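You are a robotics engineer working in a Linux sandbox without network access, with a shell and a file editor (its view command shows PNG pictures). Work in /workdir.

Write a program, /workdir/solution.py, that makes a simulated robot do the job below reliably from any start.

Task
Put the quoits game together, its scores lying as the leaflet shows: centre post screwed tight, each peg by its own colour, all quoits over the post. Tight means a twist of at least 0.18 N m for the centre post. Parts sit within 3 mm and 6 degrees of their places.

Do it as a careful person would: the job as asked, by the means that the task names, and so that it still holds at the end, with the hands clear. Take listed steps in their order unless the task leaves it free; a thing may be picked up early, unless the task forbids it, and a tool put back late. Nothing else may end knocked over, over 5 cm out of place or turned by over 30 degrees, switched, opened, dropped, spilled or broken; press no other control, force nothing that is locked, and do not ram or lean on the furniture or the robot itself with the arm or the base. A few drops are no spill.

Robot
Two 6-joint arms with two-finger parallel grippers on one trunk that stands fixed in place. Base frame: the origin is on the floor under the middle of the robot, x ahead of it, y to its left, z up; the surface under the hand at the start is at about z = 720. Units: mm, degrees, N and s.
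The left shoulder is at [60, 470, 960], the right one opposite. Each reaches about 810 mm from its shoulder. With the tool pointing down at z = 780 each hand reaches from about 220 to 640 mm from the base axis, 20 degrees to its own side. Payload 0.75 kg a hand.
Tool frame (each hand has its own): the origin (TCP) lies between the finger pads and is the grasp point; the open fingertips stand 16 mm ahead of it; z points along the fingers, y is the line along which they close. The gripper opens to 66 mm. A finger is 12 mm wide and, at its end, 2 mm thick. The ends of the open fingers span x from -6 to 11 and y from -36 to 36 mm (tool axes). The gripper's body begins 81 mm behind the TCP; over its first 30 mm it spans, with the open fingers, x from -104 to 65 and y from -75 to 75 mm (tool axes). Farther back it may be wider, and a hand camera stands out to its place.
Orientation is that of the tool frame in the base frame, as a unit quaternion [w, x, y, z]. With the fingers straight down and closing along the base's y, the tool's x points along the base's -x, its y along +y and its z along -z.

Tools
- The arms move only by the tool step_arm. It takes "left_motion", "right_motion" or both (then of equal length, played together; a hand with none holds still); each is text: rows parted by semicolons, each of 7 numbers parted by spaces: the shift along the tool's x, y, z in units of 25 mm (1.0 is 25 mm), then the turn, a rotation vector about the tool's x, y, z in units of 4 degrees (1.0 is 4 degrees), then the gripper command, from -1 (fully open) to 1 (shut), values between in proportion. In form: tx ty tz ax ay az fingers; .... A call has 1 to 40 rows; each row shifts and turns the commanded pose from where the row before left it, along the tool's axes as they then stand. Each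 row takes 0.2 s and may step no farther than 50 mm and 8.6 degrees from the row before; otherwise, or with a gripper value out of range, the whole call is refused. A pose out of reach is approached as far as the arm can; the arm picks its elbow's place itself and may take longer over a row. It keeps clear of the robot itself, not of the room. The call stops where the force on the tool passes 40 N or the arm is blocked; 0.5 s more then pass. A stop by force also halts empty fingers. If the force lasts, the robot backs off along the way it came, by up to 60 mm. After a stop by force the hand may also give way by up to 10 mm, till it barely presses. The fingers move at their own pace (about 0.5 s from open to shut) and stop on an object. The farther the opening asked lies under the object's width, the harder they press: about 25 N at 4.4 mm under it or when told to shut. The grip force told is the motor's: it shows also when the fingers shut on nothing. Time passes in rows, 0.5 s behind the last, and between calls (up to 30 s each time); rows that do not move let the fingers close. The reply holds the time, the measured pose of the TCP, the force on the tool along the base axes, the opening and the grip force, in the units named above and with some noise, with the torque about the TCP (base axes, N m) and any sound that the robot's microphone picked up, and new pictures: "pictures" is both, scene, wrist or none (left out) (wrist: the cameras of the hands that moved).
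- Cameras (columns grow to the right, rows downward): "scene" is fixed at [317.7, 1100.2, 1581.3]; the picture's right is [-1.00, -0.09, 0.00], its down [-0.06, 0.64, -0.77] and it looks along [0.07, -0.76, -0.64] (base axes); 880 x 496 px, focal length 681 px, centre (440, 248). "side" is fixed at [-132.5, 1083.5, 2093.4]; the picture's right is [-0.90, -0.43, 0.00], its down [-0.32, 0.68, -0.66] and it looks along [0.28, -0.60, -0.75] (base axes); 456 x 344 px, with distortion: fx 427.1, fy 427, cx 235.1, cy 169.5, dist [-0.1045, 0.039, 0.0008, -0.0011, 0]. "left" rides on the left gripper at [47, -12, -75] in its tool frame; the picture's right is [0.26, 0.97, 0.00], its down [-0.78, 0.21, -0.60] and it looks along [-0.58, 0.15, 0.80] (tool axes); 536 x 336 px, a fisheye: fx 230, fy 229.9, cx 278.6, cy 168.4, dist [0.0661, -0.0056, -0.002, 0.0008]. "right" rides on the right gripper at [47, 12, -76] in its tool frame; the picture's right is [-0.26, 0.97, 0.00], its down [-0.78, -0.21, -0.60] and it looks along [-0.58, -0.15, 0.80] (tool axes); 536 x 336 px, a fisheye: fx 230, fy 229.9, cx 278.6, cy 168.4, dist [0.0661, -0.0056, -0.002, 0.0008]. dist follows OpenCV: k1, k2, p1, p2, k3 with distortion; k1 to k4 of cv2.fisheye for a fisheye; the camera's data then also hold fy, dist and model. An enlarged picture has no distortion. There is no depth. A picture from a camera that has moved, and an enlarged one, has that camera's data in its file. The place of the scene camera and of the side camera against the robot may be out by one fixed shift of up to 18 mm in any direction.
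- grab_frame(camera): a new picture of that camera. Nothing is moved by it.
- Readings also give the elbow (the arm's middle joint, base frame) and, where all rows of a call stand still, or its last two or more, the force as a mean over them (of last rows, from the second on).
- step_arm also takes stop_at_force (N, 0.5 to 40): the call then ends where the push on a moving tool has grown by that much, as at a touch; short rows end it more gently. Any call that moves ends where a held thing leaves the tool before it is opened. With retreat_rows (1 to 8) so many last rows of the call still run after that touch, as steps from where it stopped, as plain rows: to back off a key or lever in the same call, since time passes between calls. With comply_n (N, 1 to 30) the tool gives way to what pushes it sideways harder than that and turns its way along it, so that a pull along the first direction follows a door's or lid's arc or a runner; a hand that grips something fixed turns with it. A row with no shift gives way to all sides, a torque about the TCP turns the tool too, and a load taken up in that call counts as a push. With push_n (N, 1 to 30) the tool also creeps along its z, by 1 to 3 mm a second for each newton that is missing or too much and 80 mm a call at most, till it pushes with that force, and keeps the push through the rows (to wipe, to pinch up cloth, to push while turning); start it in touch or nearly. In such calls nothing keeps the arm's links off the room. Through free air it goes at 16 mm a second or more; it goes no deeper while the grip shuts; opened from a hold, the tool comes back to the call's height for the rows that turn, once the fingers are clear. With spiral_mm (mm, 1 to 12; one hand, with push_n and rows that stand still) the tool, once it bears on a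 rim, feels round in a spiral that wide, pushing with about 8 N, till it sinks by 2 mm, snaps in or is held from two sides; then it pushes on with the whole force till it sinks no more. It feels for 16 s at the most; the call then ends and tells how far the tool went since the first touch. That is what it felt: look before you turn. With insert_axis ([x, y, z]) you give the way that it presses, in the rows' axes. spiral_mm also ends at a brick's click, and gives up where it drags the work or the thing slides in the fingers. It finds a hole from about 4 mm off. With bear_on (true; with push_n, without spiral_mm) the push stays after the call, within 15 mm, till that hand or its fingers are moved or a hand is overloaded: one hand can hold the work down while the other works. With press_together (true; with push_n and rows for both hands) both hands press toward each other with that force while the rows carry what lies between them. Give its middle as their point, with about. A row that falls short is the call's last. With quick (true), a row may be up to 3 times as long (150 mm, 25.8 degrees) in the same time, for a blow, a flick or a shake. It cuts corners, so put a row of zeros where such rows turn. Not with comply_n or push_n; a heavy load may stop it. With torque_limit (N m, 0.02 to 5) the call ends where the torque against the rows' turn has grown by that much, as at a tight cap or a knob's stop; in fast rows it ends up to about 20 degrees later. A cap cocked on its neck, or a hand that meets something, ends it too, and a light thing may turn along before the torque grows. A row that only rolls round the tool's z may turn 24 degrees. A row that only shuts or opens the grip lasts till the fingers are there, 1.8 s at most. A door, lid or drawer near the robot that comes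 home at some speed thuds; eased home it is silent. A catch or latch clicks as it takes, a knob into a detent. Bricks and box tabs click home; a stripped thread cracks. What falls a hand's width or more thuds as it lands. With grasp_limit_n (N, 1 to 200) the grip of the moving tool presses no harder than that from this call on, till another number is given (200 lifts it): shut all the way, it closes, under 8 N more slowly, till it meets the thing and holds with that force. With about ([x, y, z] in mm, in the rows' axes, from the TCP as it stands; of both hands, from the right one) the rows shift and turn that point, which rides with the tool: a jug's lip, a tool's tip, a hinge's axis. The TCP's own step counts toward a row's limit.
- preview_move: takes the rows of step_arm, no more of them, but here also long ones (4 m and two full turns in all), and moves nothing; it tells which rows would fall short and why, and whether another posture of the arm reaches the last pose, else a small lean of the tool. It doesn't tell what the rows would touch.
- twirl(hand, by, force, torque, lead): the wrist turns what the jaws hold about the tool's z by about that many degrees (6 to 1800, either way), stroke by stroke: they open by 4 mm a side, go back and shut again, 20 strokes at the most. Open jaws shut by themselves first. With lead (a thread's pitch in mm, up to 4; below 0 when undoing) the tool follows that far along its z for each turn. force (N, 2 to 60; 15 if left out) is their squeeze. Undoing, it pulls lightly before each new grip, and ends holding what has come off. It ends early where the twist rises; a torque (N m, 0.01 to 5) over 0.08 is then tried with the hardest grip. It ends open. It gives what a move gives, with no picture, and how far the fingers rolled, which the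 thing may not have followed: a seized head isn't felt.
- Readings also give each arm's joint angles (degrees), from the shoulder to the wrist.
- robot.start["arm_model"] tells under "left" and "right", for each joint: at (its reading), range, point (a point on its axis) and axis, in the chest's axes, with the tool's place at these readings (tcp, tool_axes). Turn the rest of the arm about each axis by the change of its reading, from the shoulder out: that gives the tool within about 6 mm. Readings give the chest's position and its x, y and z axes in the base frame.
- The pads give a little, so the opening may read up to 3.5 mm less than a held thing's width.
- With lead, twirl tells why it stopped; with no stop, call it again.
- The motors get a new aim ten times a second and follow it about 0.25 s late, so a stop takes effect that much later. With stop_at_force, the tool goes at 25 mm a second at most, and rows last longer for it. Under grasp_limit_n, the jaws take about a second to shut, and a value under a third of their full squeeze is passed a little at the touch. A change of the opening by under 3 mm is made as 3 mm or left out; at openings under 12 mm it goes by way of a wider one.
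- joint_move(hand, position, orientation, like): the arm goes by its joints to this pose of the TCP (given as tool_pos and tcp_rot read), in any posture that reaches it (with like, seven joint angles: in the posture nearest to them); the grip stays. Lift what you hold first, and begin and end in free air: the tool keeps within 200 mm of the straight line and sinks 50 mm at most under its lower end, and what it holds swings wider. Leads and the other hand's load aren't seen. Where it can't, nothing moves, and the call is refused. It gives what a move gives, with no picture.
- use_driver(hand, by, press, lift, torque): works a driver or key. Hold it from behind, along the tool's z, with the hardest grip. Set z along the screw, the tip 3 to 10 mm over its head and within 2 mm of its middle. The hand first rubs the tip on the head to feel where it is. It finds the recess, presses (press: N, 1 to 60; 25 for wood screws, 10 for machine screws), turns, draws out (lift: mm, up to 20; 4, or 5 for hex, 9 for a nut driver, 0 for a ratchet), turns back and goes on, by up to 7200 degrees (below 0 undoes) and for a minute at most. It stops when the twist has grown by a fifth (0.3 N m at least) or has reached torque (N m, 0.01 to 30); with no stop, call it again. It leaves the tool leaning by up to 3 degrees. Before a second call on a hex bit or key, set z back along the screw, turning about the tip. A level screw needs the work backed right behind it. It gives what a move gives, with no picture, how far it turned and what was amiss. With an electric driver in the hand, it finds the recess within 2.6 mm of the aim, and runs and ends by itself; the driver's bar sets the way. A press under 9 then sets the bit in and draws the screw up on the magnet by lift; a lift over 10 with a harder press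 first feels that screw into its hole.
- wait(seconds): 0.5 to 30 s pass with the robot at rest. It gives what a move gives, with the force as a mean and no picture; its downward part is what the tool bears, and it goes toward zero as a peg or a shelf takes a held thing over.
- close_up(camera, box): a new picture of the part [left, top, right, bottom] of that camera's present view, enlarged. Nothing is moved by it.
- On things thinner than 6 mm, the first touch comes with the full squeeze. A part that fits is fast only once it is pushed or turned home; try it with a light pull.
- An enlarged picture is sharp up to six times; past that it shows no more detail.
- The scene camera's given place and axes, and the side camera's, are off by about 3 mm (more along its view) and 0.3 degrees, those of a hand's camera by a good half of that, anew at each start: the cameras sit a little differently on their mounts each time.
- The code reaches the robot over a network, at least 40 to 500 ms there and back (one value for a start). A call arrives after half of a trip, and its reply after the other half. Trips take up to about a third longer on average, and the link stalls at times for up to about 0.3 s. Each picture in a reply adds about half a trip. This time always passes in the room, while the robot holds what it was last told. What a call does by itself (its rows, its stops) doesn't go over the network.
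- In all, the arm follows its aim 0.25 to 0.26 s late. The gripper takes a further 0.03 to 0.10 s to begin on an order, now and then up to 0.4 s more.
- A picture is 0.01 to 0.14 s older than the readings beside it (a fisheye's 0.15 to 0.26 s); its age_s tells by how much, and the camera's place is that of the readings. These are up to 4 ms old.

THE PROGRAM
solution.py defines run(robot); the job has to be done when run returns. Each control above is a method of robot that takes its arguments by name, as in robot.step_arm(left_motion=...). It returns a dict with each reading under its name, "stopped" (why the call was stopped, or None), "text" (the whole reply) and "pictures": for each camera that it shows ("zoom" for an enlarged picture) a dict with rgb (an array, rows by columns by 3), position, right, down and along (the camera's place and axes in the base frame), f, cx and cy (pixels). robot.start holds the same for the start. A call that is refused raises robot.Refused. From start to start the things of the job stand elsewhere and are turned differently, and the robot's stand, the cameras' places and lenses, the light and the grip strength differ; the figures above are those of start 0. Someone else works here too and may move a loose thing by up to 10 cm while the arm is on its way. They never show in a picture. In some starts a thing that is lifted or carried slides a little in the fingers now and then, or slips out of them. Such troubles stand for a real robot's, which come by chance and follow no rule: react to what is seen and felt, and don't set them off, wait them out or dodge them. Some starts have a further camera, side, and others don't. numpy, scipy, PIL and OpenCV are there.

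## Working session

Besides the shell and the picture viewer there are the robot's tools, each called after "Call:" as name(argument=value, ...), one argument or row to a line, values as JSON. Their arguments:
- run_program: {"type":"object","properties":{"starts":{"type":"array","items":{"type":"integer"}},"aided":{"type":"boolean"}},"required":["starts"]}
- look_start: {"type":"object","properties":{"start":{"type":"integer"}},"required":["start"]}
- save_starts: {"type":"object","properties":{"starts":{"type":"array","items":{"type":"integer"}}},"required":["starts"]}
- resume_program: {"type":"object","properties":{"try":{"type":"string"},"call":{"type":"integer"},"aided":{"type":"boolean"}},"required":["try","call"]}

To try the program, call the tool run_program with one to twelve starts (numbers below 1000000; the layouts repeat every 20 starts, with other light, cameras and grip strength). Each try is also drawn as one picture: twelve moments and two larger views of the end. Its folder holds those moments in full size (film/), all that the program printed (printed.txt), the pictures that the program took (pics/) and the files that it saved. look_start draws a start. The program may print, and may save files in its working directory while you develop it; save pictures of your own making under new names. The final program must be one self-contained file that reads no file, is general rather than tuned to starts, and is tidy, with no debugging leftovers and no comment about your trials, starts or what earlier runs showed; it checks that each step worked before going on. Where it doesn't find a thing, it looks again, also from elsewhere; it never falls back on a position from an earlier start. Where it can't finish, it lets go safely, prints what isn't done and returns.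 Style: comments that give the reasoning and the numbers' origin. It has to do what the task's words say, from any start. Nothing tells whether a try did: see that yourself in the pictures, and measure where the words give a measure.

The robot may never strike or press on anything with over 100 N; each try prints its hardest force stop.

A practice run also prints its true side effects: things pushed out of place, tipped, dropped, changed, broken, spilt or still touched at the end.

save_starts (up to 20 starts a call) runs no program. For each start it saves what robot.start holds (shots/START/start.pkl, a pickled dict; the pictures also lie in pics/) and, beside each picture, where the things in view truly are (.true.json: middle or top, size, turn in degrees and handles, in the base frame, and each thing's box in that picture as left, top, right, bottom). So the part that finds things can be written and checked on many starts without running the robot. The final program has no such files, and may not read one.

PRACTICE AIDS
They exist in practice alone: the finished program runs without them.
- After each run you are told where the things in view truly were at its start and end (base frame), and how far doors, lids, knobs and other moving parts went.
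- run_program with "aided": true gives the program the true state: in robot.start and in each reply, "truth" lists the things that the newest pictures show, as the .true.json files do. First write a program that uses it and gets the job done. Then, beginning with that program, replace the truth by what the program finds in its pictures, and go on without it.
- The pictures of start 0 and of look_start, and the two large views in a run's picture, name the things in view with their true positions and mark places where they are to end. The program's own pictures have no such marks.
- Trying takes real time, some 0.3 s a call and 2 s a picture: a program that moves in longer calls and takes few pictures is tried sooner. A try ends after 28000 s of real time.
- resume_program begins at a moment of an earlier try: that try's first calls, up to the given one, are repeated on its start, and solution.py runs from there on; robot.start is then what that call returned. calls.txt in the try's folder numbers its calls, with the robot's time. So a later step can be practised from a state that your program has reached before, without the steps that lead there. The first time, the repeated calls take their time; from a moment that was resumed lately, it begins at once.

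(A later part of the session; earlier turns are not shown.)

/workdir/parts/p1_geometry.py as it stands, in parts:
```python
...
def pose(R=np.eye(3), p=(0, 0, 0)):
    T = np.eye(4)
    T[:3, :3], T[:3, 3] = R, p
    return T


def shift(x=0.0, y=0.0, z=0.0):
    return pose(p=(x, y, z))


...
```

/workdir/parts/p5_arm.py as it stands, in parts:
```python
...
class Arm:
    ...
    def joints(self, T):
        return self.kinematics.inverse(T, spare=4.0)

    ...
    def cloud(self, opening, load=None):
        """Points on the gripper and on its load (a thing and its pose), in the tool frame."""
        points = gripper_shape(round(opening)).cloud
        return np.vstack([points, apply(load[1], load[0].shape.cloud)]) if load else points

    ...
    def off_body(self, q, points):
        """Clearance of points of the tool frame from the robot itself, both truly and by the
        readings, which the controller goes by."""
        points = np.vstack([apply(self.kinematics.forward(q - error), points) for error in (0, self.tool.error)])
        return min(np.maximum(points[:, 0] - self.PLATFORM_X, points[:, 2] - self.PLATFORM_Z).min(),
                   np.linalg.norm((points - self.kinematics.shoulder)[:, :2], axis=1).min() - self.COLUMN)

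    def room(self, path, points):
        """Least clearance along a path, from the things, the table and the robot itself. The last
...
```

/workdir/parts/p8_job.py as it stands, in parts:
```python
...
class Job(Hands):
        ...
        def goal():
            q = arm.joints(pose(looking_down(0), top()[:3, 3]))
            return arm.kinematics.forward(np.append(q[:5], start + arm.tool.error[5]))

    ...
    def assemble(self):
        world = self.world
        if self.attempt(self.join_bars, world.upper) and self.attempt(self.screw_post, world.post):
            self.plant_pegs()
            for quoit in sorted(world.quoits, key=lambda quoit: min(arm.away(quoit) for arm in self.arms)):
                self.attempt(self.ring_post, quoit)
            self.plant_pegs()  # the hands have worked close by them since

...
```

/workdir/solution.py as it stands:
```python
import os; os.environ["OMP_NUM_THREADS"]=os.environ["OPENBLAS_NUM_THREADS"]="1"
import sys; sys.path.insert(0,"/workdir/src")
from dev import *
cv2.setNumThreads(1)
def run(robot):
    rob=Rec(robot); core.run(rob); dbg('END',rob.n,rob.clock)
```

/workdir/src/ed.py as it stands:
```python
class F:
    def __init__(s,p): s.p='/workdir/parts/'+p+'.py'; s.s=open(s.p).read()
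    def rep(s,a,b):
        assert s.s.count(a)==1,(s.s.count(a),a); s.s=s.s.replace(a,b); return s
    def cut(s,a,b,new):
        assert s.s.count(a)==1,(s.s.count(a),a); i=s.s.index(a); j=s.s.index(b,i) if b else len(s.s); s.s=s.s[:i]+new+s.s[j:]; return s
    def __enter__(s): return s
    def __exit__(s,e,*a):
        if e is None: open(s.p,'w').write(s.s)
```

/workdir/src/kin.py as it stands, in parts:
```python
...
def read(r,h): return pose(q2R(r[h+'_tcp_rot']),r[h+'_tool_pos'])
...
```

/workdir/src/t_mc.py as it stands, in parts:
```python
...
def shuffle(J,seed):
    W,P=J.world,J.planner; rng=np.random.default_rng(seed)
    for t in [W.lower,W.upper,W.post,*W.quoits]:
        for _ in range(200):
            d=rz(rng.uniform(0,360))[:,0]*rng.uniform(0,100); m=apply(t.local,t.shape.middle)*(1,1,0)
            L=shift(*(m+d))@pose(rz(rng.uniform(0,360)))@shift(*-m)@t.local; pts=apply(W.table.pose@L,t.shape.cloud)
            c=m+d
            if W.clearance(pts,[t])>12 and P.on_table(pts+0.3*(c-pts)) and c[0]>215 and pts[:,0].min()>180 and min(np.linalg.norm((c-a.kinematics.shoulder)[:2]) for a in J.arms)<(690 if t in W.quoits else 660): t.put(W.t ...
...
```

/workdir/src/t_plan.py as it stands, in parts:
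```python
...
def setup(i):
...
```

```bash
cd /workdir; cat parts/p6_plan.py
```

```text
# ---------------------------------------------------------------------------------------------
# Choosing an arm, a grip and a place.
# ---------------------------------------------------------------------------------------------

# tool: the tool's pose in the thing's frame. opening: of the fingers before and after the hold.
Grip = collections.namedtuple("Grip", "cost tool opening")
Move = collections.namedtuple("Move", "arm grip place")


def low_grip(point, R, floor, opening):
    """A tool pose with the axes R, its pads over the point and its lowest corner at the height floor."""
    across = opening / 2 + FINGER_AT_TIP[3]
    tips = [(x, y, FINGERTIP) for x in FINGER_AT_TIP[:2] for y in (-across, across)]
    return pose(R, (*(point - R @ PAD)[:2], floor - (tips @ R.T)[:, 2].min()))


def turned(T, step=15):
    """The place T at all turns about its z."""
    return [T @ pose(rz(angle)) for angle in range(0, 360, step)]


def lean_cost(lean):
    return (lean / 15) ** 2


class Planner:
    def __init__(self, world, arms):
        self.world, self.arms = world, arms
        self.edges = None  # the lines that bound the table top
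        self.site = None   # the lower bar's pose in the finished game

    def grips(self, thing, T, purpose):
        """Ways to hold the thing when it is at T, the most sure-footed first."""
        world, T, options = self.world, thing.levelled(T), []
        floor = apply(T, thing.shape.cloud)[:, 2].min()
        # By the robot's platform, the gripper's rails may have room only if it is canted sideways.
        if thing in (world.lower, world.upper):
            # 44 mm from the middle the fingers just clear the other bar; for a mere carry the
            # upper bar is best held at its balance point.
            spots = (-44, 44, -60, 60) if purpose == "fit" else (-36, 36, -60, 60, *[0] * (thing is world.upper))
            ways = list(itertools.product(spots, (0, 12, -12, 24, -24, 36), [0]))
            ways += itertools.product((-36, 36), (0, 20, -20, 36), (8, -8, 15, -15, 21, -21) * (purpose == "carry"))
            for (spot, lean, cant), flip in itertools.product(ways, (0, 180)):
                R, opening = looking_down(heading(T[:, 0]) + flip, lean, cant), 54 if cant else 62
                tool = low_grip(apply(T, (spot, 0, 0)), R, floor + (1 if cant else 5), BAR_WIDTH)
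                # With the joint on their far side from the camera, the fingers hide most of the other bar.
                hidden = purpose == "fit" and (inv(tool) @ T)[0, 3] < 0
                blind = hidden * (3 if lean < 0 and abs(spot) + lean < 40 else 12)
                options.append((lean_cost(lean) + (spot / 30) ** 2 + abs(cant) + blind, tool, opening))
        elif thing in world.quoits:
            for yaw, lean in itertools.product(range(0, 360, 15), (0, 12, -12, 22, -22, 30)):
                options.append((lean_cost(lean), low_grip(T[:3, 3], looking_down(yaw, lean), floor + 0.5, 33), 33))
        elif purpose == "press":
            # The fingertips, a little apart, centre on the dome; when they lean, their lower edge bears.
            for yaw, lean in itertools.product(range(0, 360, 15), (0, 10, -10, 20, -20, 30)):
                R, tip = looking_down(yaw, lean), (3 + np.clip(lean / 4, -3.5, 3.5), 0, FINGERTIP)
                options.append((2 * lean_cost(lean), pose(R, apply(T, PEG_LENGTH * UP) - R @ tip), 5))
        else:
            radius, length = (POST_RADIUS, POST_LENGTH) if thing is world.post else (PEG_RADIUS, PEG_LENGTH)
            if T[2, 2] > 0.7:
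                leans = (0,) if purpose == "screw" else (0, 10, -10, 20, -20, 30)
                for yaw, lean in itertools.product(range(0, 360, 15), leans):
                    R, height = looking_down(yaw, lean), 72 if thing is world.post else 42
                    tool = pose(R, apply(T, height * UP) - R @ (PAD * (purpose != "screw", 1, 1)))
                    options.append((lean_cost(lean), tool, 2 * radius + 18))
            else:
                # To stand a pin up, the hand leans toward its foot and ends leaning the other way.
                ways = ([(180, 40, 0), (180, 30, 0), (0, -28, 0), (180, 20, 0), (0, -20, 0)] if purpose == "stand"
                        else itertools.product((0, 180), (0, 15, -15, 30), (0, 14, -14, 26, -26, 36, -36)))
                spots = [length - radius - 16] if purpose == "stand" else length * np.array([0.5, 0.22, 0.76])
                for (flip, lean, cant), spot in itertools.product(ways, spots):
                    R, opening = looking_down(heading(T[:, 2]) + flip, lean, cant), 2 * radius + (11 if cant else 22)
                    tool = low_grip(apply(T, spot * UP), R, floor + (1 if cant else 2.5), 2 * radius)
                    cost = lean_cost(45 * (purpose == "stand") - abs(lean)) + abs(cant) / 3 + 2 * (spot != spots[0])
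                    options.append((cost, tool, opening))
        return sorted((Grip(cost, inv(T) @ tool, opening) for cost, tool, opening in options), key=lambda g: g.cost)

    def strain(self, arm, T, opening, thing, hover, near=()):
        """A cost for handling the thing at the tool pose T and hover mm above it; None where it
        can't be done. The fingers, but not the gripper's body, may come close to what is in near."""
        if not (arm.reaches(T, opening) and arm.reaches(shift(z=hover) @ T, opening, 4.0)):
            return None
        points = apply(T, arm.cloud(opening))
        body = points[arm.cloud(opening)[:, 2] < -40]
        room = min(self.world.clearance(np.vstack([points, points + hover * UP]), [thing, *near]),
                   body[:, 2].min() - self.world.table.pose[2, 3])
        if room < 4 or (near and self.world.clearance(body, [thing]) < 4):
            return None
        k = arm.kinematics
        q = k.inverse(T)
        # A stretched arm is stiff along itself and sags; a wound-up wrist has no roll to spare.
        return (3 * ramp(room, 20, 4) + 3 * ramp(np.linalg.norm(k.wrist(T)), k.stretch - 50, k.stretch - 8)
                + (q[5] / 150) ** 2 + 2 * ramp(q[4], 40, 15))

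    def direct(self, thing, places, purpose, near=(), T=None):
        """The cost of the best single move of the thing to one of the places, and that move. It
        starts from T, or else from where the thing is, which may be in a hand."""
        holder = next((arm for arm in self.arms if arm.held is thing and T is None), None)
        T = thing.pose if T is None else T
        if holder:
            grip = Grip(0, inv(thing.local), holder.grip.opening)
            options = [(grip, holder)] * bool(purpose != "screw" or grip.tool[2, 2] < -0.99)
        else:
            options = itertools.product(self.grips(thing, T, purpose), self.arms)
        props = self.world.touching(thing, T) if thing.fallen else ()
        best = np.inf, None
        for grip, arm in options:
            if grip.cost + 0.8 >= best[0]:  # no later grip can be much better
                break
            spots = [place for place in places if arm.in_range(place @ grip.tool)]
            if not spots:
                continue
            pick = 0 if holder else self.strain(arm, T @ grip.tool, grip.opening, thing, 35, props)
            for place in spots if pick is not None and grip.cost + pick < best[0] else ():
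                tool = place @ grip.tool
                put = self.strain(arm, tool, grip.opening, thing, 45, near)
                if put is None:
                    continue
                if thing in self.world.pegs and purpose != "press":
                    # A peg is drawn into its hole along the closing line and has to centre itself
                    # across it; the arm is stiff toward its shoulder and gives way sideways.
                    put += 2 * (tool[:3, 1] @ unit(np.cross(UP, tool[:3, 3] - arm.kinematics.shoulder))) ** 2
                cost, stops = grip.cost + pick + put + arm.parked / 2, [T @ grip.tool] * (not holder) + [tool]
                if cost < best[0] and all(arm.allowed(stop, grip.opening) for stop in stops):
                    best = cost, Move(arm, grip, place)
        return best

    def relayed(self, thing, places, purpose, near=()):
        """The next move toward one of the places: straight there, or else to a spot on the table
        from where another grip or the other arm gets it there."""
        best, found = self.direct(thing, places, purpose, near), 0
        # A cost of 9 is as bad as handling it twice. A peg won't stand on its tenon.
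        if best[0] > 9 and not (thing in self.world.pegs and thing.upright()):
            between = (thing.pose[:3, 3] + places[0][:3, 3]) / 2
            for variants in itertools.islice(self.spots(thing, thing.resting(), between), 80):
                for T in variants[:1] if thing.upright() else variants:
                    first, move = self.direct(thing, variants if thing.upright() else [T], "carry")
                    total = first + 5 + (self.direct(thing, places, purpose, near, T)[0] if move else np.inf)
                    found += total < np.inf
                    if total < best[0]:
                        best = total, move
                if found > 8:
                    break
        return best[1]

    def map_table(self, views):
        """The table top is the hull of the largest patch that the pictures show in its colour."""
        grid = np.stack(np.broadcast_arrays(np.arange(Arm.PLATFORM_X, 950, 10)[:, None], np.arange(-800, 800, 10),
                                            self.world.table.pose[2, 3]), -1)
        votes = 0
        for picture, eye in views:
            pixels = picture.project(apply(inv(eye), grid))
            votes += sample(picture.clear, pixels) * (sample(picture.maps[KINDS.index("table")], pixels) - 0.6)
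        patches = cv2.morphologyEx((votes > 0).astype(np.uint8), cv2.MORPH_OPEN, np.ones((3, 3)))
        patches = cv2.morphologyEx(patches, cv2.MORPH_CLOSE, np.ones((1, 11)))
        _, labels, stats, _ = cv2.connectedComponentsWithStats(patches)
        self.edges = ConvexHull(grid[labels == 1 + stats[1:, cv2.CC_STAT_AREA].argmax(), :2]).equations

    def on_table(self, points):
        return (points[:, :2] @ self.edges[:, :2].T + self.edges[:, 2]).max() < -15

    def cross_lines(self, T):
        """Points along the middle lines of both bars, for a lower bar at T."""
        along = np.linspace(-BAR_HALF + 10, BAR_HALF - 10, 14)[:, None]
        return apply(T, np.vstack([along * (1, 0, 0), along * (0, 1, 0)]) + 12 * UP)

    def gap_to_cross(self, T, points):
        return np.linalg.norm(self.cross_lines(T)[:, None, :2] - points[:, :2], axis=2).min() - BAR_WIDTH / 2

    def in_the_way(self, T, moving):
        """The loose things that a cross at T would come too near."""
        world = self.world
        loose = [world.post, *world.quoits] + [world.upper] * moving
        return [t for t in loose if t.parent is world.table and self.gap_to_cross(T, apply(t.pose, t.shape.cloud)) < 14]

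    def spots(self, thing, stance, near):
        """Yields free places on the table, first those near a point and in easy reach; each is a
        list of turned variants."""
        world = self.world
        site = world.lower.pose if world.upper.parent is world.lower else self.site
        grid = np.array(list(itertools.product(range(270, 640, 30), range(-540, 640, 30), [0])))
        out = np.min([np.linalg.norm((grid - arm.kinematics.shoulder)[:, :2], axis=1) for arm in self.arms], axis=0)
        awkward = np.maximum(out - 540, 0) + np.maximum(310 - grid[:, 0], 0)  # too far out, or by the platform
        rank = np.linalg.norm((grid - near)[:, :2], axis=1) + 2 * awkward
        upright = thing.shape.round and stance[2, 2] > 0.7
        for point in grid[np.argsort(rank)]:
            variants = []
            for T in [turn @ stance for turn in turned(np.eye(4), 30)]:
                T = world.table.pose @ shift(*(point - apply(T, thing.shape.middle) * (1, 1, 0))) @ T
                points = apply(T, thing.shape.cloud[::3])
                if (upright and variants) or (
                        self.on_table(points) and world.clearance(points, [thing]) > 24
                        and (site is None or thing is world.lower or self.gap_to_cross(site, points) > 24)):
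                    variants.append(T)
                elif upright:
                    break
            if variants:
                yield variants

    def choose_site(self):
        """Chooses the lower bar's place, and returns whether it has to be moved there. The arm by
        the rack must reach all four holes, and the other arm should get to the post with the quoits."""
        world, lower, upper = self.world, self.world.lower, self.world.upper
        near, far = sorted((arm.kinematics for arm in self.arms),
                           key=lambda k: np.linalg.norm(k.shoulder - world.rack.pose[:3, 3]))
        loose = [t for t in world.kit if t not in world.pegs]
        grid = itertools.product(range(330, 560, 20), range(-20, 340, 20), range(0, 90, 15))
        rated = []
        for T in [lower.pose] + [world.table.pose @ pose(rz(yaw), (x, y, 0)) for x, y, yaw in grid]:
            moving = bool(distance(T, lower.pose) > 0)
            holes = apply(T, [(HOLE_AT, 0, 0), (-HOLE_AT, 0, 0), (0, HOLE_AT, 0), (0, -HOLE_AT, 0)])
            # Distances beyond the arms' stretch; leaning the hand by 15 degrees makes up for 50 mm.
            farthest = np.linalg.norm((holes - near.shoulder)[:, :2], axis=1).max() - near.stretch
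            middle, across = (np.linalg.norm((T[:3, 3] - k.shoulder)[:2]) - k.stretch for k in (near, far))
            if farthest > 45 or middle > -45 or holes[:, 0].min() < 245 or not self.on_table(holes):
                continue
            room = world.clearance(self.cross_lines(T), loose) - BAR_WIDTH / 2
            if room > 15:
                stretching = 6 * ramp(farthest, -65, 45) ** 2 + 8 * ramp(farthest, 5, 45) + 4 * ramp(across, 0, 80)
                crowding = 3 * ramp(holes[:, 0].min(), 280, 245) + 4 * ramp(room, 38, 15)
                rated.append((stretching + crowding + 3 * moving + 1.5 * len(self.in_the_way(T, moving)), moving, T))
        if not rated:
            raise Setback("there is no room for the cross")
        options = []
        for cost, moving, place in sorted(rated, key=lambda entry: entry[0])[:12]:
            for T in turned(place, 90) if moving else [place]:
                handling = [self.direct(upper, [T @ pose(rz(90))], "fit", loose, upper.pose)[0],
                            self.direct(lower, [T], "carry", loose)[0] if moving else 0]
                total = cost + np.minimum(handling, 12).sum() / 4  # 12: by way of the table
                options.append((total, handling[0] < np.inf, moving, T))
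        options.sort(key=lambda option: option[0])
        # On a crowded table there may be no spot by which to relay the upper bar. That takes long
        # to find out, so it is tried for the best few only.
        for rank, (_, at_once, moving, self.site) in enumerate(options):
            if at_once or (rank < 4 and self.relayed(upper, [self.site @ pose(rz(90))], "fit", loose)):
                return moving
        _, _, moving, self.site = options[0]
        return moving
```

```bash
cd /workdir; cat > /tmp/d1047.py <<'E'
import sys; sys.path.insert(0,'/workdir/src')
from t_mc import *
J,rob=setup(str(1047%20)); shuffle(J,1047)
ot=core.Arm.travel
def tr(self,goal,opening=None):
    try: return ot(self,goal,opening)
    except core.Setback as e:
        print('FAIL',e,'start',self.pose[:3,3].round(),self.joints(self.pose).round(),'goal',goal[:3,3].round(),self.joints(goal).round(), self.kinematics.low,self.kinematics.high)
        pts=self.cloud(66)
        for h in (0,840,880,920,960,1000,1050):
            B=core.shift(z=max(0,h-goal[2,3]))@goal
            print(h,self.joints(B).round(),self.room([self.joints(B)],pts),self.off_body(self.joints(B),pts))
        traceback.print_stack(limit=6)
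        sys.exit()
core.Arm.travel=tr
def d(*a):
    if a[0] in('TAKE',): print(*a)
core.dbg=d
J.assemble()
E
python3 /tmp/d1047.py
```

```text
TAKE upper bar right 0.0 [ -2.5   0.   21.  180.   -0.    0. ] [ 54.24  51.61  70.72   0.06  57.8  -19.28]
TAKE lower bar left 1.44 [  38.5   -0.    21.    -0.  -180.    -0. ] [ 47.51  35.55 104.64   0.02  39.86  84.45]
TAKE upper bar right 2.791111111111111 [ -48.11   -0.     21.02 -179.01    0.    -18.82] [37.34 52.53 69.79  7.84 67.47 33.71]
TAKE centre post left 4.666666666666667 [  -7.09   -1.93   49.   -119.84  -14.71 -119.84] [ 23.04  20.71 142.61  19.86  28.59 -66.38]
FAIL no clear way for the left arm start [254. 383. 838.] [ 11.  -5. 146.  20.  46.  56.] goal [242. 357. 836.] [ 23.  -1. 141.  12.  51. -57.] [-175. -104.    2. -175. -105. -175.] [175.  70. 178. 175. 126. 175.]
0 [ 23.  -1. 141.  12.  51. -57.] 60.0 21.688823300029668
840 [ 23.  -1. 141.  12.  52. -56.] 60.0 21.574634938341376
880 [ 23.  -8. 138.  11.  61. -54.] 60.0 29.19269955848722
920 [ 23. -13. 134.  10.  70. -52.] 60.0 29.157737566546245
960 [ 23. -17. 129.  10.  79. -51.] 60.0 29.14361729247034
1000 [ 23. -19. 123.   9.  87. -49.] 60.0 28.622807979769988
1050 [ 23. -21. 114.   9.  97. -48.] 60.0 27.534824137633905  File "/workdir/parts/p8_job.py", line 86, in stand_post
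    arm, spot = self.bring(post, world.table, spots, "stand")
  File "/workdir/parts/p7_hands.py", line 236, in bring
    self.take(thing, move)
  File "/workdir/parts/p7_hands.py", line 133, in take
    self.reach_for(arm, goal, grip.opening, 32)
  File "/workdir/parts/p7_hands.py", line 127, in reach_for
    self.line_up(arm, goal, opening, height, 1.3)
  File "/workdir/parts/p7_hands.py", line 121, in line_up
    arm.travel(shift(z=height + 65) @ goal(), FULL_OPENING)
  File "/tmp/d1047.py", line 13, in tr
    traceback.print_stack(limit=6)
```

```bash
cd /workdir; python3 - <<'E'
import sys; sys.path.insert(0,'src')
from ed import F
with F('p5_arm') as f:
    f.rep("""            # The TCP goes straight, or else the arm folds in on the way to get round the leaflet.
""","""            # The TCP goes straight; or else the arm folds in on the way to get round the leaflet, or
            # swings out so that the gripper has room to turn beside the robot.
""")
    f.rep("""            for via in (straight, [], [(a + b) / 2 + (0, -25, 30, 0, 0, 0)]):""",
"""            for via in (straight, [], [(a + b) / 2 + (0, -25, 30, 0, 0, 0)], [(a + b) / 2 + (0, 12, -25, 0, 13, 0)]):""")
E
python3 src/t_mc.py 1047; cat src/plan_all.sh; nproc
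```

```text
1047 ok 18s site(1 349,79 -44) upp/r0 >390,-150 low/l1 >350,79 site(0 349,79 -44) upp/r3 cen/l5 >300,218 cen/l0 >360,209 cen/l0 red/l0 blu/l0 gre/l0 yel/l0 q/r2 q/r2 q/r2
export OMP_NUM_THREADS=1 OPENBLAS_NUM_THREADS=1; cd /workdir; (timeout 560 python3 src/t_plan.py $(seq 0 9) >/tmp/o1 2>&1 & timeout 560 python3 src/t_plan.py $(seq 10 19) > /tmp/o2 2>&1; wait); cat /tmp/o1 /tmp/o2 | cut -c1-400
2
```

```bash
cd /workdir; bash src/plan_all.sh; python3 src/build.py && wc final.py && cp final.py solution.py && cp final.py final_053.py && python3 -c "import ast;ast.parse(open('solution.py').read())" && head -40 solution.py && grep -n "dbg\|# dev\|open(" solution.py
```

```text
0 49s pv5 site(1 409,200 -179 far-65) low/l1 >410,200 site(0 409,200 -179 far-65) upp/l7 cen/l1 >449,390 cen/l0 red/l0 blu/l0 gre/l0 yel/l0 q/r1 >329,-90 q/l2 q/r0 >359,-30 q/l1 q/r0 >359,-60 q/l1 ok
1 40s pv19 site(1 409,160 -75 far-36) low/l2 >410,160 site(0 409,160 -75 far-36) upp/l7 cen/l1 IN >330,210 cen/l0 red/l0 blu/l0 gre/l0 yel/l0 q/r1 >329,-90 q/l2 q/r0 >359,-30 q/l1 q/r2 >359,-30 q/l1 ok
2 15s pv32 site(1 349,80 -44 far-2) low/l1 >350,80 site(0 349,80 -44 far-2) upp/l5 cen/l1 IN >390,210 cen/l0 red/l0 blu/l0 gre/l0 yel/l0 q/r2 q/r2 q/r2 ok
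3 16s pv23 site(1 349,79 -44 far-2) cen/l0 >375,295 low/l5 >350,79 site(0 349,79 -44 far-2) upp/r3 cen/l0 >390,218 cen/l0 IN >360,239 cen/l0 red/l0 blu/l0 gre/l0 yel/l0 q/r2 q/r2 q/r2 ok
4 17s pv44 site(1 349,120 135 far-33) low/l1 >350,120 site(0 349,120 135 far-33) upp/r3 cen/l3 >255,325 cen/l1 IN >359,270 cen/l0 red/l0 blu/l0 gre/l0 yel/l0 q/r2 q/r2 q/r2 ok
5 28s pv42 site(1 409,159 0 far-44) q/r0 >360,-60 low/l1 >410,160 site(0 409,159 0 far-44) upp/r9 >270,-30 upp/l2 cen/l1 IN >329,240 cen/l0 red/l0 blu/l0 gre/l0 yel/l0 q/l2 q/r0 >330,-60 q/l1 q/r0 >360,-60 q/l1 ok
6 14s pv19 site(1 369,80 -179 far-10) low/l1 >370,80 site(0 369,80 -179 far-10) upp/r3 cen/l0 >390,329 cen/l0 red/l0 blu/l0 gre/l0 yel/l0 q/r2 q/r2 q/r4 ok
7 33s pv62 site(1 349,79 -135 far-2) upp/r0 >389,-119 low/l1 >350,79 site(0 349,79 -135 far-2) upp/r5 >510,0 upp/l3 cen/l5 >300,381 cen/l0 IN >330,299 cen/l0 red/l0 blu/l0 gre/l0 yel/l0 q/r2 q/r2 q/r2 ok
8 15s pv20 site(1 349,79 -45 far-2) upp/r2 >479,-330 low/l1 >350,80 site(0 349,79 -45 far-2) upp/r3 cen/l0 IN >360,240 cen/l0 red/l0 blu/l0 gre/l0 yel/l0 q/r2 q/r2 q/r2 ok
9 54s pv6 site(1 410,239 44 far-70) cen/l0 >494,64 low/l2 >409,240 site(0 410,239 44 far-70) upp/r11 >420,-90 upp/l5 cen/l1 IN >420,60 cen/l0 red/l0 blu/l0 gre/l0 yel/l0 q/r1 >359,-60 q/l2 q/r0 >359,0 q/l0 q/r0 >390,-30 q/l1 ok
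10 17s pv17 site(1 349,99 134 far-18) cen/l0 >394,344 low/l1 >350,100 site(0 349,99 134 far-18) upp/r5 cen/l0 >419,248 cen/l0 IN >359,240 cen/l0 red/l0 blu/l0 gre/l0 yel/l0 q/r2 q/r2 q/r2 ok
11 16s pv12 site(1 369,100 45 far-5) upp/l0 >450,420 low/l2 >370,99 site(0 369,100 45 far-5) upp/l2 cen/l0 >390,218 cen/l0 IN >360,210 cen/l0 red/l0 blu/l0 gre/l0 yel/l0 q/r2 q/r2 q/r2 ok
12 14s pv14 site(1 349,79 -44 far-2) low/l1 >350,80 site(0 349,79 -44 far-2) upp/r3 cen/l1 IN >360,239 cen/l0 red/l0 blu/l0 gre/l0 yel/l0 q/r2 q/r2 q/r2 ok
13 12s pv28 site(1 350,99 -44 far-18) low/l1 >350,100 site(0 350,99 -44 far-18) upp/r3 cen/l0 IN >360,300 cen/l0 red/l0 blu/l0 gre/l0 yel/l0 q/r2 q/r2 q/r2 ok
14 15s pv32 site(1 329,79 -44 far-15) low/l1 >330,80 site(0 329,79 -44 far-15) upp/r4 cen/l0 IN >330,300 cen/l0 red/l0 blu/l0 gre/l0 yel/l0 q/r2 q/r1 q/r1 ok
15 13s pv15 site(1 389,80 0 far0) cen/l0 >274,14 low/r7 >390,79 site(0 389,80 0 far0) upp/r3 cen/r1 >300,150 cen/l0 red/l0 blu/l0 gre/l0 yel/l0 q/r2 q/r2 q/r2 ok
16 17s pv8 site(1 349,80 135 far-2) upp/l0 >539,180 low/l1 >350,80 site(0 349,80 44 far-2) upp/l2 cen/l0 >359,218 cen/l0 IN >360,240 cen/l0 red/l0 blu/l0 gre/l0 yel/l0 q/r2 q/r2 q/r2 ok
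17 14s pv13 site(0 358,94 -123 far-12) upp/l4 cen/l1 >360,278 cen/l0 IN >360,300 cen/l0 red/l0 blu/l0 gre/l0 yel/l0 q/r2 q/r2 q/r2 ok
18 12s pv4 site(1 369,100 -44 far-5) low/l1 >370,100 site(0 369,100 -44 far-5) upp/r7 cen/l1 >360,239 cen/l0 red/l0 blu/l0 gre/l0 yel/l0 q/r2 q/r2 q/r2 ok
19 29s pv27 site(1 349,79 45 far-2) upp/r16 >450,-150 low/l1 >350,80 site(1 349,79 -45 far-2) low/l1 >350,80 site(0 349,79 -45 far-2) upp/r4 cen/l0 >360,188 cen/l0 IN >330,210 cen/l0 red/l0 blu/l0 gre/l0 yel/l0 q/r2 q/r2 q/r2 ok
lines 2224 longest 120 over120 0 used once: []
  2224  14709 116923 final.py
"""Puts a quoits game together: cross, centre post, four pegs and three quoits.

Both hands first look the table over with their own cameras. Shapes of the parts are fitted to the
edges in every picture, and a Kalman filter keeps track of all parts and of the arms' own errors.
Then the upper bar is laid into the lower one, the post is stood up, set on the stud and screwed
down, each peg is pressed into the hole by its colour, and the quoits are lowered over the post.

Each step looks before it grips and before it lets go. If a part has been moved, has slipped or
doesn't seat, the step is planned anew from what the cameras then show.
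"""

import collections
import contextlib
import functools
import itertools
import re

import cv2
import numpy as np
from scipy.spatial import ConvexHull
from scipy.spatial.transform import Rotation

# ---------------------------------------------------------------------------------------------
# Poses and arm kinematics. Poses are 4 x 4 matrices, lengths are mm and angles degrees.
# ---------------------------------------------------------------------------------------------

UP = np.array([0.0, 0.0, 1.0])


def rot(vector):
    return cv2.Rodrigues(np.radians(np.asarray(vector, float)))[0]


def rotvec(R):
    """Rotation vector of R. The short formula loses its axis near a half turn."""
    v = np.array([R[2, 1] - R[1, 2], R[0, 2] - R[2, 0], R[1, 0] - R[0, 1]]) / 2
    sine, cosine = np.linalg.norm(v), (np.trace(R) - 1) / 2
    if cosine < -0.9:
        return Rotation.from_matrix(R).as_rotvec(degrees=True)
    return np.degrees(v * (np.arctan2(sine, cosine) / sine if sine > 1e-9 else 1.0))
```

Call:
run_program(
  starts=[120,121,122,123,124,125,126,127,128,129,130,131],
  aided=false,
)

```text
start 120: the program ran to its end; ended at 1330 s after 620 calls; force stops 0; side effects: none; picture: runs/053_start120/film.png
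truly, at the start (base frame, mm): lower cross bar middle [369.0, 209.0, 739.0], turned 39.0 degrees; upper cross bar middle [477.0, -68.0, 732.0], turned 92.0 degrees; red quoit peg middle [531.0, 349.0, 772.0], turned -91.0 degrees; blue quoit peg middle [532.0, 453.0, 772.0], turned -91.0 degrees; green quoit peg middle [530.0, 297.0, 772.0], turned -91.0 degrees; yellow quoit peg middle [531.0, 401.0, 772.0], turned -91.0 degrees; rope quoit middle [300.0, -295.0, 727.0], turned -121.0 degrees; rope quoit middle [420.0, -275.0, 727.0], turned -90.0 degrees; rope quoit middle [560.0, -363.0, 727.0], turned 111.0 degrees; centre post middle [328.0, 406.0, 733.0], turned 123.0 degrees
truly, at the end (base frame, mm): lower cross bar middle [409.0, 203.0, 739.0], turned 180.0 degrees; upper cross bar middle [409.0, 203.0, 732.0], turned -89.0 degrees; red quoit peg middle [527.0, 202.0, 770.0], turned 60.0 degrees; blue quoit peg middle [291.0, 204.0, 770.0], turned 59.0 degrees; green quoit peg middle [410.0, 84.0, 770.0], turned 149.0 degrees; yellow quoit peg middle [407.0, 321.0, 770.0], turned -30.0 degrees; rope quoit middle [409.0, 203.0, 751.0], turned 16.0 degrees; rope quoit middle [410.0, 204.0, 765.0], turned 15.0 degrees; rope quoit middle [409.0, 203.0, 779.0], turned 112.0 degrees; centre post middle [409.0, 203.0, 795.0], turned -165.0 degrees
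quoit 1: the quoit 1 has shifted in the fingers
The post took a twist of about 0.33 N m.
The game is put together.

start 121: the program ran to its end; ended at 1378 s after 675 calls; force stops 0; side effects: none; picture: runs/053_start121/film.png
truly, at the start (base frame, mm): lower cross bar middle [373.0, 15.0, 739.0], turned -63.0 degrees; upper cross bar middle [534.0, -21.0, 732.0], turned -87.0 degrees; red quoit peg middle [462.0, 355.0, 772.0], turned -87.0 degrees; blue quoit peg middle [457.0, 459.0, 772.0], turned -87.0 degrees; green quoit peg middle [465.0, 303.0, 772.0], turned -87.0 degrees; yellow quoit peg middle [460.0, 407.0, 772.0], turned -87.0 degrees; rope quoit middle [354.0, -358.0, 727.0], turned -113.0 degrees; rope quoit middle [478.0, -234.0, 727.0], turned 104.0 degrees; rope quoit middle [656.0, -194.0, 727.0], turned 22.0 degrees; centre post middle [299.0, 205.0, 733.0], turned -168.0 degrees; leaflet middle [721.0, 145.0, 853.0], turned -86.0 degrees
truly, at the end (base frame, mm): lower cross bar middle [402.0, 190.0, 739.0], turned -77.0 degrees; upper cross bar middle [402.0, 189.0, 732.0], turned 14.0 degrees; red quoit peg middle [374.0, 304.0, 770.0], turned 62.0 degrees; blue quoit peg middle [429.0, 75.0, 770.0], turned -147.0 degrees; green quoit peg middle [516.0, 217.0, 770.0], turned -16.0 degrees; yellow quoit peg middle [287.0, 162.0, 770.0], turned -44.0 degrees; rope quoit middle [402.0, 189.0, 751.0], turned -113.0 degrees; rope quoit middle [401.0, 188.0, 765.0], turned -153.0 degrees; rope quoit middle [401.0, 189.0, 779.0], turned 155.0 degrees; centre post middle [402.0, 190.0, 795.0], turned 172.0 degrees
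quoit 2: the quoit 2 is not where it was
The post took a twist of about 0.34 N m.
The game is put together.

start 122: the program ran to its end; ended at 1070 s after 563 calls; force stops 0; side effects: none; picture: runs/053_start122/film.png
truly, at the start (base frame, mm): lower cross bar middle [362.0, 70.0, 739.0], turned -100.0 degrees; upper cross bar middle [583.0, 70.0, 732.0], turned -83.0 degrees; red quoit peg middle [539.0, 367.0, 772.0], turned -90.0 degrees; blue quoit peg middle [540.0, 471.0, 772.0], turned -90.0 degrees; green quoit peg middle [539.0, 315.0, 772.0], turned -90.0 degrees; yellow quoit peg middle [540.0, 419.0, 772.0], turned -90.0 degrees; rope quoit middle [319.0, -220.0, 727.0], turned 108.0 degrees; rope quoit middle [483.0, -191.0, 727.0], turned 55.0 degrees; rope quoit middle [636.0, -292.0, 727.0], turned 161.0 degrees; centre post middle [330.0, 311.0, 733.0], turned -77.0 degrees; leaflet middle [773.0, 111.0, 853.0], turned -88.0 degrees
truly, at the end (base frame, mm): lower cross bar middle [351.0, 81.0, 739.0], turned -46.0 degrees; upper cross bar middle [352.0, 81.0, 732.0], turned 45.0 degrees; red quoit peg middle [269.0, 166.0, 770.0], turned 30.0 degrees; blue quoit peg middle [434.0, -4.0, 770.0], turned -125.0 degrees; green quoit peg middle [436.0, 164.0, 770.0], turned -33.0 degrees; yellow quoit peg middle [268.0, -2.0, 770.0], turned 107.0 degrees; rope quoit middle [352.0, 80.0, 751.0], turned -148.0 degrees; rope quoit middle [351.0, 81.0, 765.0], turned 39.0 degrees; rope quoit middle [352.0, 81.0, 779.0], turned -139.0 degrees; centre post middle [351.0, 81.0, 795.0], turned -98.0 degrees
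centre post: the left arm stopped: stopped in row 6 (left hand): the held thing left the tool; the commanded pose is now the measured one
The post took a twist of about 0.34 N m.
The game is put together.

start 123: the program ran to its end; ended at 1319 s after 618 calls; force stops 0; side effects: none; picture: runs/053_start123/film.png
truly, at the start (base frame, mm): lower cross bar middle [519.0, 17.0, 739.0], turned 9.0 degrees; upper cross bar middle [552.0, -201.0, 732.0], turned -2.0 degrees; red quoit peg middle [531.0, 310.0, 772.0], turned -89.0 degrees; blue quoit peg middle [529.0, 414.0, 772.0], turned -89.0 degrees; green quoit peg middle [532.0, 258.0, 772.0], turned -89.0 degrees; yellow quoit peg middle [530.0, 362.0, 772.0], turned -89.0 degrees; rope quoit middle [324.0, -359.0, 727.0], turned 163.0 degrees; rope quoit middle [504.0, -323.0, 727.0], turned 147.0 degrees; rope quoit middle [692.0, -387.0, 727.0], turned -97.0 degrees; centre post middle [384.0, 137.0, 733.0], turned 51.0 degrees
truly, at the end (base frame, mm): lower cross bar middle [351.0, 82.0, 739.0], turned -48.0 degrees; upper cross bar middle [352.0, 82.0, 732.0], turned 42.0 degrees; red quoit peg middle [272.0, 170.0, 770.0], turned 16.0 degrees; blue quoit peg middle [430.0, -6.0, 770.0], turned -124.0 degrees; green quoit peg middle [439.0, 161.0, 770.0], turned -179.0 degrees; yellow quoit peg middle [264.0, 3.0, 770.0], turned 130.0 degrees; rope quoit middle [352.0, 84.0, 751.0], turned 85.0 degrees; rope quoit middle [351.0, 83.0, 765.0], turned 115.0 degrees; rope quoit middle [351.0, 83.0, 779.0], turned -55.0 degrees; centre post middle [351.0, 82.0, 795.0], turned -99.0 degrees
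The post took a twist of about 0.28 N m.
The game is put together.

start 124: the program ran to its end; ended at 1266 s after 676 calls; force stops 0; side effects: none; picture: runs/053_start124/film.png
truly, at the start (base frame, mm): lower cross bar middle [347.0, 73.0, 739.0], turned -169.0 degrees; upper cross bar middle [354.0, -65.0, 732.0], turned 8.0 degrees; red quoit peg middle [350.0, 436.0, 772.0], turned -83.0 degrees; blue quoit peg middle [338.0, 539.0, 772.0], turned -83.0 degrees; green quoit peg middle [356.0, 384.0, 772.0], turned -83.0 degrees; yellow quoit peg middle [344.0, 487.0, 772.0], turned -83.0 degrees; rope quoit middle [225.0, -282.0, 727.0], turned -31.0 degrees; rope quoit middle [352.0, -216.0, 727.0], turned -42.0 degrees; rope quoit middle [651.0, -110.0, 727.0], turned -34.0 degrees; centre post middle [267.0, 270.0, 733.0], turned -44.0 degrees; leaflet middle [626.0, 228.0, 853.0], turned -84.0 degrees
truly, at the end (base frame, mm): lower cross bar middle [353.0, 113.0, 739.0], turned 135.0 degrees; upper cross bar middle [354.0, 113.0, 732.0], turned -135.0 degrees; red quoit peg middle [436.0, 29.0, 770.0], turned -144.0 degrees; blue quoit peg middle [270.0, 197.0, 770.0], turned 83.0 degrees; green quoit peg middle [270.0, 30.0, 770.0], turned 142.0 degrees; yellow quoit peg middle [438.0, 196.0, 770.0], turned -36.0 degrees; rope quoit middle [350.0, 112.0, 751.0], turned -150.0 degrees; rope quoit middle [352.0, 113.0, 765.0], turned 64.0 degrees; rope quoit middle [352.0, 114.0, 779.0], turned 10.0 degrees; centre post middle [353.0, 113.0, 795.0], turned -65.0 degrees
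upper bar: the bars don't go together
The post took a twist of about 0.36 N m.
The game is put together.

start 125: the program ran to its end; ended at 1419 s after 709 calls; force stops 0; side effects: none; picture: runs/053_start125/film.png
truly, at the start (base frame, mm): lower cross bar middle [436.0, 135.0, 739.0], turned 2.0 degrees; upper cross bar middle [241.0, -92.0, 732.0], turned -90.0 degrees; red quoit peg middle [487.0, 319.0, 772.0], turned -88.0 degrees; blue quoit peg middle [484.0, 423.0, 772.0], turned -88.0 degrees; green quoit peg middle [489.0, 267.0, 772.0], turned -88.0 degrees; yellow quoit peg middle [485.0, 371.0, 772.0], turned -88.0 degrees; rope quoit middle [397.0, -21.0, 727.0], turned 23.0 degrees; rope quoit middle [473.0, -163.0, 727.0], turned -86.0 degrees; rope quoit middle [579.0, -313.0, 727.0], turned 165.0 degrees; centre post middle [344.0, 348.0, 733.0], turned -171.0 degrees
truly, at the end (base frame, mm): lower cross bar middle [405.0, 167.0, 739.0], turned 1.0 degrees; upper cross bar middle [405.0, 166.0, 732.0], turned 91.0 degrees; red quoit peg middle [288.0, 165.0, 770.0], turned 33.0 degrees; blue quoit peg middle [523.0, 169.0, 770.0], turned 77.0 degrees; green quoit peg middle [402.0, 285.0, 770.0], turned 3.0 degrees; yellow quoit peg middle [407.0, 49.0, 770.0], turned 150.0 degrees; rope quoit middle [407.0, 166.0, 751.0], turned 98.0 degrees; rope quoit middle [407.0, 167.0, 765.0], turned 64.0 degrees; rope quoit middle [406.0, 168.0, 779.0], turned -163.0 degrees; centre post middle [405.0, 167.0, 795.0], turned 77.0 degrees
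The post took a twist of about 0.35 N m.
The game is put together.

start 126: the program ran to its end; ended at 1212 s after 583 calls; force stops 0; side effects: none; picture: runs/053_start126/film.png
truly, at the start (base frame, mm): lower cross bar middle [383.0, 53.0, 739.0], turned 39.0 degrees; upper cross bar middle [419.0, -133.0, 732.0], turned 23.0 degrees; red quoit peg middle [458.0, 265.0, 772.0], turned -86.0 degrees; blue quoit peg middle [452.0, 368.0, 772.0], turned -86.0 degrees; green quoit peg middle [462.0, 213.0, 772.0], turned -86.0 degrees; yellow quoit peg middle [455.0, 316.0, 772.0], turned -86.0 degrees; rope quoit middle [298.0, -322.0, 727.0], turned -102.0 degrees; rope quoit middle [435.0, -350.0, 727.0], turned -40.0 degrees; rope quoit middle [716.0, -301.0, 727.0], turned 42.0 degrees; centre post middle [357.0, 279.0, 733.0], turned 11.0 degrees
truly, at the end (base frame, mm): lower cross bar middle [364.0, 84.0, 739.0], turned -179.0 degrees; upper cross bar middle [363.0, 83.0, 732.0], turned -89.0 degrees; red quoit peg middle [482.0, 86.0, 770.0], turned 35.0 degrees; blue quoit peg middle [246.0, 81.0, 770.0], turned -162.0 degrees; green quoit peg middle [366.0, -34.0, 770.0], turned -178.0 degrees; yellow quoit peg middle [361.0, 201.0, 770.0], turned -10.0 degrees; rope quoit middle [362.0, 82.0, 751.0], turned 168.0 degrees; rope quoit middle [363.0, 83.0, 765.0], turned -85.0 degrees; rope quoit middle [363.0, 85.0, 779.0], turned 101.0 degrees; centre post middle [364.0, 84.0, 795.0], turned 104.0 degrees
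quoit 2: the quoit 2 is not where it was
The post took a twist of about 0.40 N m.
The game is put together.

start 127: the program ran to its end; ended at 1436 s after 750 calls; force stops 0; side effects: none; picture: runs/053_start127/film.png
truly, at the start (base frame, mm): lower cross bar middle [322.0, 168.0, 739.0], turned -7.0 degrees; upper cross bar middle [372.0, -4.0, 732.0], turned 47.0 degrees; red quoit peg middle [435.0, 339.0, 772.0], turned -87.0 degrees; blue quoit peg middle [430.0, 443.0, 772.0], turned -87.0 degrees; green quoit peg middle [438.0, 287.0, 772.0], turned -87.0 degrees; yellow quoit peg middle [433.0, 391.0, 772.0], turned -87.0 degrees; rope quoit middle [254.0, -284.0, 727.0], turned 118.0 degrees; rope quoit middle [410.0, -262.0, 727.0], turned -109.0 degrees; rope quoit middle [698.0, -220.0, 727.0], turned 17.0 degrees; centre post middle [220.0, 328.0, 733.0], turned 85.0 degrees; leaflet middle [655.0, 144.0, 853.0], turned -89.0 degrees
truly, at the end (base frame, mm): lower cross bar middle [328.0, 106.0, 739.0], turned -134.0 degrees; upper cross bar middle [328.0, 106.0, 732.0], turned -45.0 degrees; red quoit peg middle [410.0, 190.0, 770.0], turned -134.0 degrees; blue quoit peg middle [245.0, 22.0, 770.0], turned 5.0 degrees; green quoit peg middle [412.0, 22.0, 770.0], turned 170.0 degrees; yellow quoit peg middle [244.0, 188.0, 770.0], turned -43.0 degrees; rope quoit middle [327.0, 105.0, 751.0], turned 13.0 degrees; rope quoit middle [326.0, 105.0, 765.0], turned -3.0 degrees; rope quoit middle [327.0, 107.0, 779.0], turned 31.0 degrees; centre post middle [328.0, 106.0, 795.0], turned -80.0 degrees
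The post took a twist of about 0.32 N m.
The game is put together.

start 128: the program ran to its end; ended at 1131 s after 623 calls; force stops 0; side effects: none; picture: runs/053_start128/film.png
truly, at the start (base frame, mm): lower cross bar middle [453.0, 261.0, 739.0], turned -88.0 degrees; upper cross bar middle [492.0, -28.0, 732.0], turned -9.0 degrees; red quoit peg middle [539.0, 345.0, 772.0], turned -96.0 degrees; blue quoit peg middle [549.0, 448.0, 772.0], turned -96.0 degrees; green quoit peg middle [534.0, 293.0, 772.0], turned -96.0 degrees; yellow quoit peg middle [544.0, 396.0, 772.0], turned -96.0 degrees; rope quoit middle [282.0, -295.0, 727.0], turned -99.0 degrees; rope quoit middle [378.0, -173.0, 727.0], turned -43.0 degrees; rope quoit middle [542.0, -243.0, 727.0], turned -48.0 degrees; centre post middle [338.0, 220.0, 733.0], turned -85.0 degrees; leaflet middle [783.0, 121.0, 853.0], turned -93.0 degrees
truly, at the end (base frame, mm): lower cross bar middle [352.0, 88.0, 739.0], turned -45.0 degrees; upper cross bar middle [353.0, 88.0, 732.0], turned 45.0 degrees; red quoit peg middle [269.0, 172.0, 770.0], turned 24.0 degrees; blue quoit peg middle [435.0, 4.0, 770.0], turned -19.0 degrees; green quoit peg middle [436.0, 171.0, 770.0], turned -36.0 degrees; yellow quoit peg middle [269.0, 5.0, 770.0], turned 131.0 degrees; rope quoit middle [353.0, 89.0, 751.0], turned 170.0 degrees; rope quoit middle [353.0, 87.0, 765.0], turned 45.0 degrees; rope quoit middle [352.0, 89.0, 779.0], turned -64.0 degrees; centre post middle [352.0, 88.0, 795.0], turned -89.0 degrees
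quoit 3: the quoit 3 is not where it was
quoit 3: the lower bar is not where it was
The post took a twist of about 0.30 N m.
The game is put together.

start 129: the program ran to its end; ended at 1464 s after 651 calls; force stops 0; side effects: none; picture: runs/053_start129/film.png
truly, at the start (base frame, mm): lower cross bar middle [426.0, -50.0, 739.0], turned -57.0 degrees; upper cross bar middle [602.0, -104.0, 732.0], turned -89.0 degrees; red quoit peg middle [587.0, 251.0, 772.0], turned -96.0 degrees; blue quoit peg middle [597.0, 354.0, 772.0], turned -96.0 degrees; green quoit peg middle [583.0, 199.0, 772.0], turned -96.0 degrees; yellow quoit peg middle [592.0, 302.0, 772.0], turned -96.0 degrees; rope quoit middle [360.0, -385.0, 727.0], turned 141.0 degrees; rope quoit middle [379.0, -243.0, 727.0], turned -81.0 degrees; rope quoit middle [570.0, -350.0, 727.0], turned 105.0 degrees; centre post middle [454.0, 154.0, 733.0], turned -36.0 degrees
truly, at the end (base frame, mm): lower cross bar middle [395.0, 249.0, 739.0], turned 46.0 degrees; upper cross bar middle [395.0, 249.0, 732.0], turned 136.0 degrees; red quoit peg middle [312.0, 165.0, 770.0], turned -142.0 degrees; blue quoit peg middle [476.0, 334.0, 771.0], turned -113.0 degrees; green quoit peg middle [309.0, 330.0, 770.0], turned 176.0 degrees; yellow quoit peg middle [480.0, 167.0, 770.0], turned 160.0 degrees; rope quoit middle [396.0, 248.0, 751.0], turned -144.0 degrees; rope quoit middle [394.0, 248.0, 765.0], turned -34.0 degrees; rope quoit middle [394.0, 251.0, 779.0], turned -103.0 degrees; centre post middle [395.0, 249.0, 795.0], turned 112.0 degrees
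The post took a twist of about 0.30 N m.
The game is put together.

start 130: the program ran to its end; ended at 1411 s after 750 calls; force stops 0; side effects: none; picture: runs/053_start130/film.png
truly, at the start (base frame, mm): lower cross bar middle [337.0, 77.0, 739.0], turned 88.0 degrees; upper cross bar middle [553.0, -8.0, 732.0], turned -105.0 degrees; red quoit peg middle [537.0, 264.0, 772.0], turned -92.0 degrees; blue quoit peg middle [541.0, 368.0, 772.0], turned -92.0 degrees; green quoit peg middle [535.0, 212.0, 772.0], turned -92.0 degrees; yellow quoit peg middle [539.0, 316.0, 772.0], turned -92.0 degrees; rope quoit middle [377.0, -179.0, 727.0], turned -176.0 degrees; rope quoit middle [361.0, -329.0, 727.0], turned -59.0 degrees; rope quoit middle [523.0, -261.0, 727.0], turned 87.0 degrees; centre post middle [437.0, 181.0, 733.0], turned 144.0 degrees; leaflet middle [776.0, 10.0, 853.0], turned -91.0 degrees
truly, at the end (base frame, mm): lower cross bar middle [347.0, 108.0, 739.0], turned 131.0 degrees; upper cross bar middle [347.0, 108.0, 732.0], turned -138.0 degrees; red quoit peg middle [425.0, 19.0, 770.0], turned -148.0 degrees; blue quoit peg middle [270.0, 197.0, 770.0], turned -144.0 degrees; green quoit peg middle [259.0, 30.0, 770.0], turned 151.0 degrees; yellow quoit peg middle [436.0, 186.0, 770.0], turned 158.0 degrees; rope quoit middle [349.0, 108.0, 765.0], turned -90.0 degrees; rope quoit middle [347.0, 110.0, 751.0], turned 86.0 degrees; rope quoit middle [348.0, 109.0, 779.0], turned -172.0 degrees; centre post middle [347.0, 108.0, 795.0], turned 101.0 degrees
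centre post: the centre post is not where it was
green peg: the lower bar is not where it was
The post took a twist of about 0.30 N m.
The game is put together.

start 131: the program ran to its end; ended at 1067 s after 547 calls; force stops 0; side effects: none; picture: runs/053_start131/film.png
truly, at the start (base frame, mm): lower cross bar middle [436.0, -31.0, 739.0], turned -93.0 degrees; upper cross bar middle [320.0, 60.0, 732.0], turned 106.0 degrees; red quoit peg middle [559.0, 231.0, 772.0], turned -97.0 degrees; blue quoit peg middle [572.0, 334.0, 772.0], turned -97.0 degrees; green quoit peg middle [553.0, 179.0, 772.0], turned -97.0 degrees; yellow quoit peg middle [565.0, 283.0, 772.0], turned -97.0 degrees; rope quoit middle [298.0, -301.0, 727.0], turned -98.0 degrees; rope quoit middle [441.0, -379.0, 727.0], turned -49.0 degrees; rope quoit middle [552.0, -96.0, 727.0], turned -15.0 degrees; centre post middle [352.0, 264.0, 733.0], turned -53.0 degrees
truly, at the end (base frame, mm): lower cross bar middle [368.0, 100.0, 739.0], turned 42.0 degrees; upper cross bar middle [368.0, 100.0, 732.0], turned 133.0 degrees; red quoit peg middle [281.0, 21.0, 770.0], turned -162.0 degrees; blue quoit peg middle [455.0, 180.0, 770.0], turned -130.0 degrees; green quoit peg middle [287.0, 186.0, 770.0], turned 157.0 degrees; yellow quoit peg middle [449.0, 14.0, 770.0], turned -173.0 degrees; rope quoit middle [368.0, 99.0, 751.0], turned 35.0 degrees; rope quoit middle [366.0, 98.0, 765.0], turned 84.0 degrees; rope quoit middle [367.0, 99.0, 779.0], turned -17.0 degrees; centre post middle [368.0, 100.0, 795.0], turned -67.0 degrees
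The post took a twist of about 0.32 N m.
The game is put together.
```

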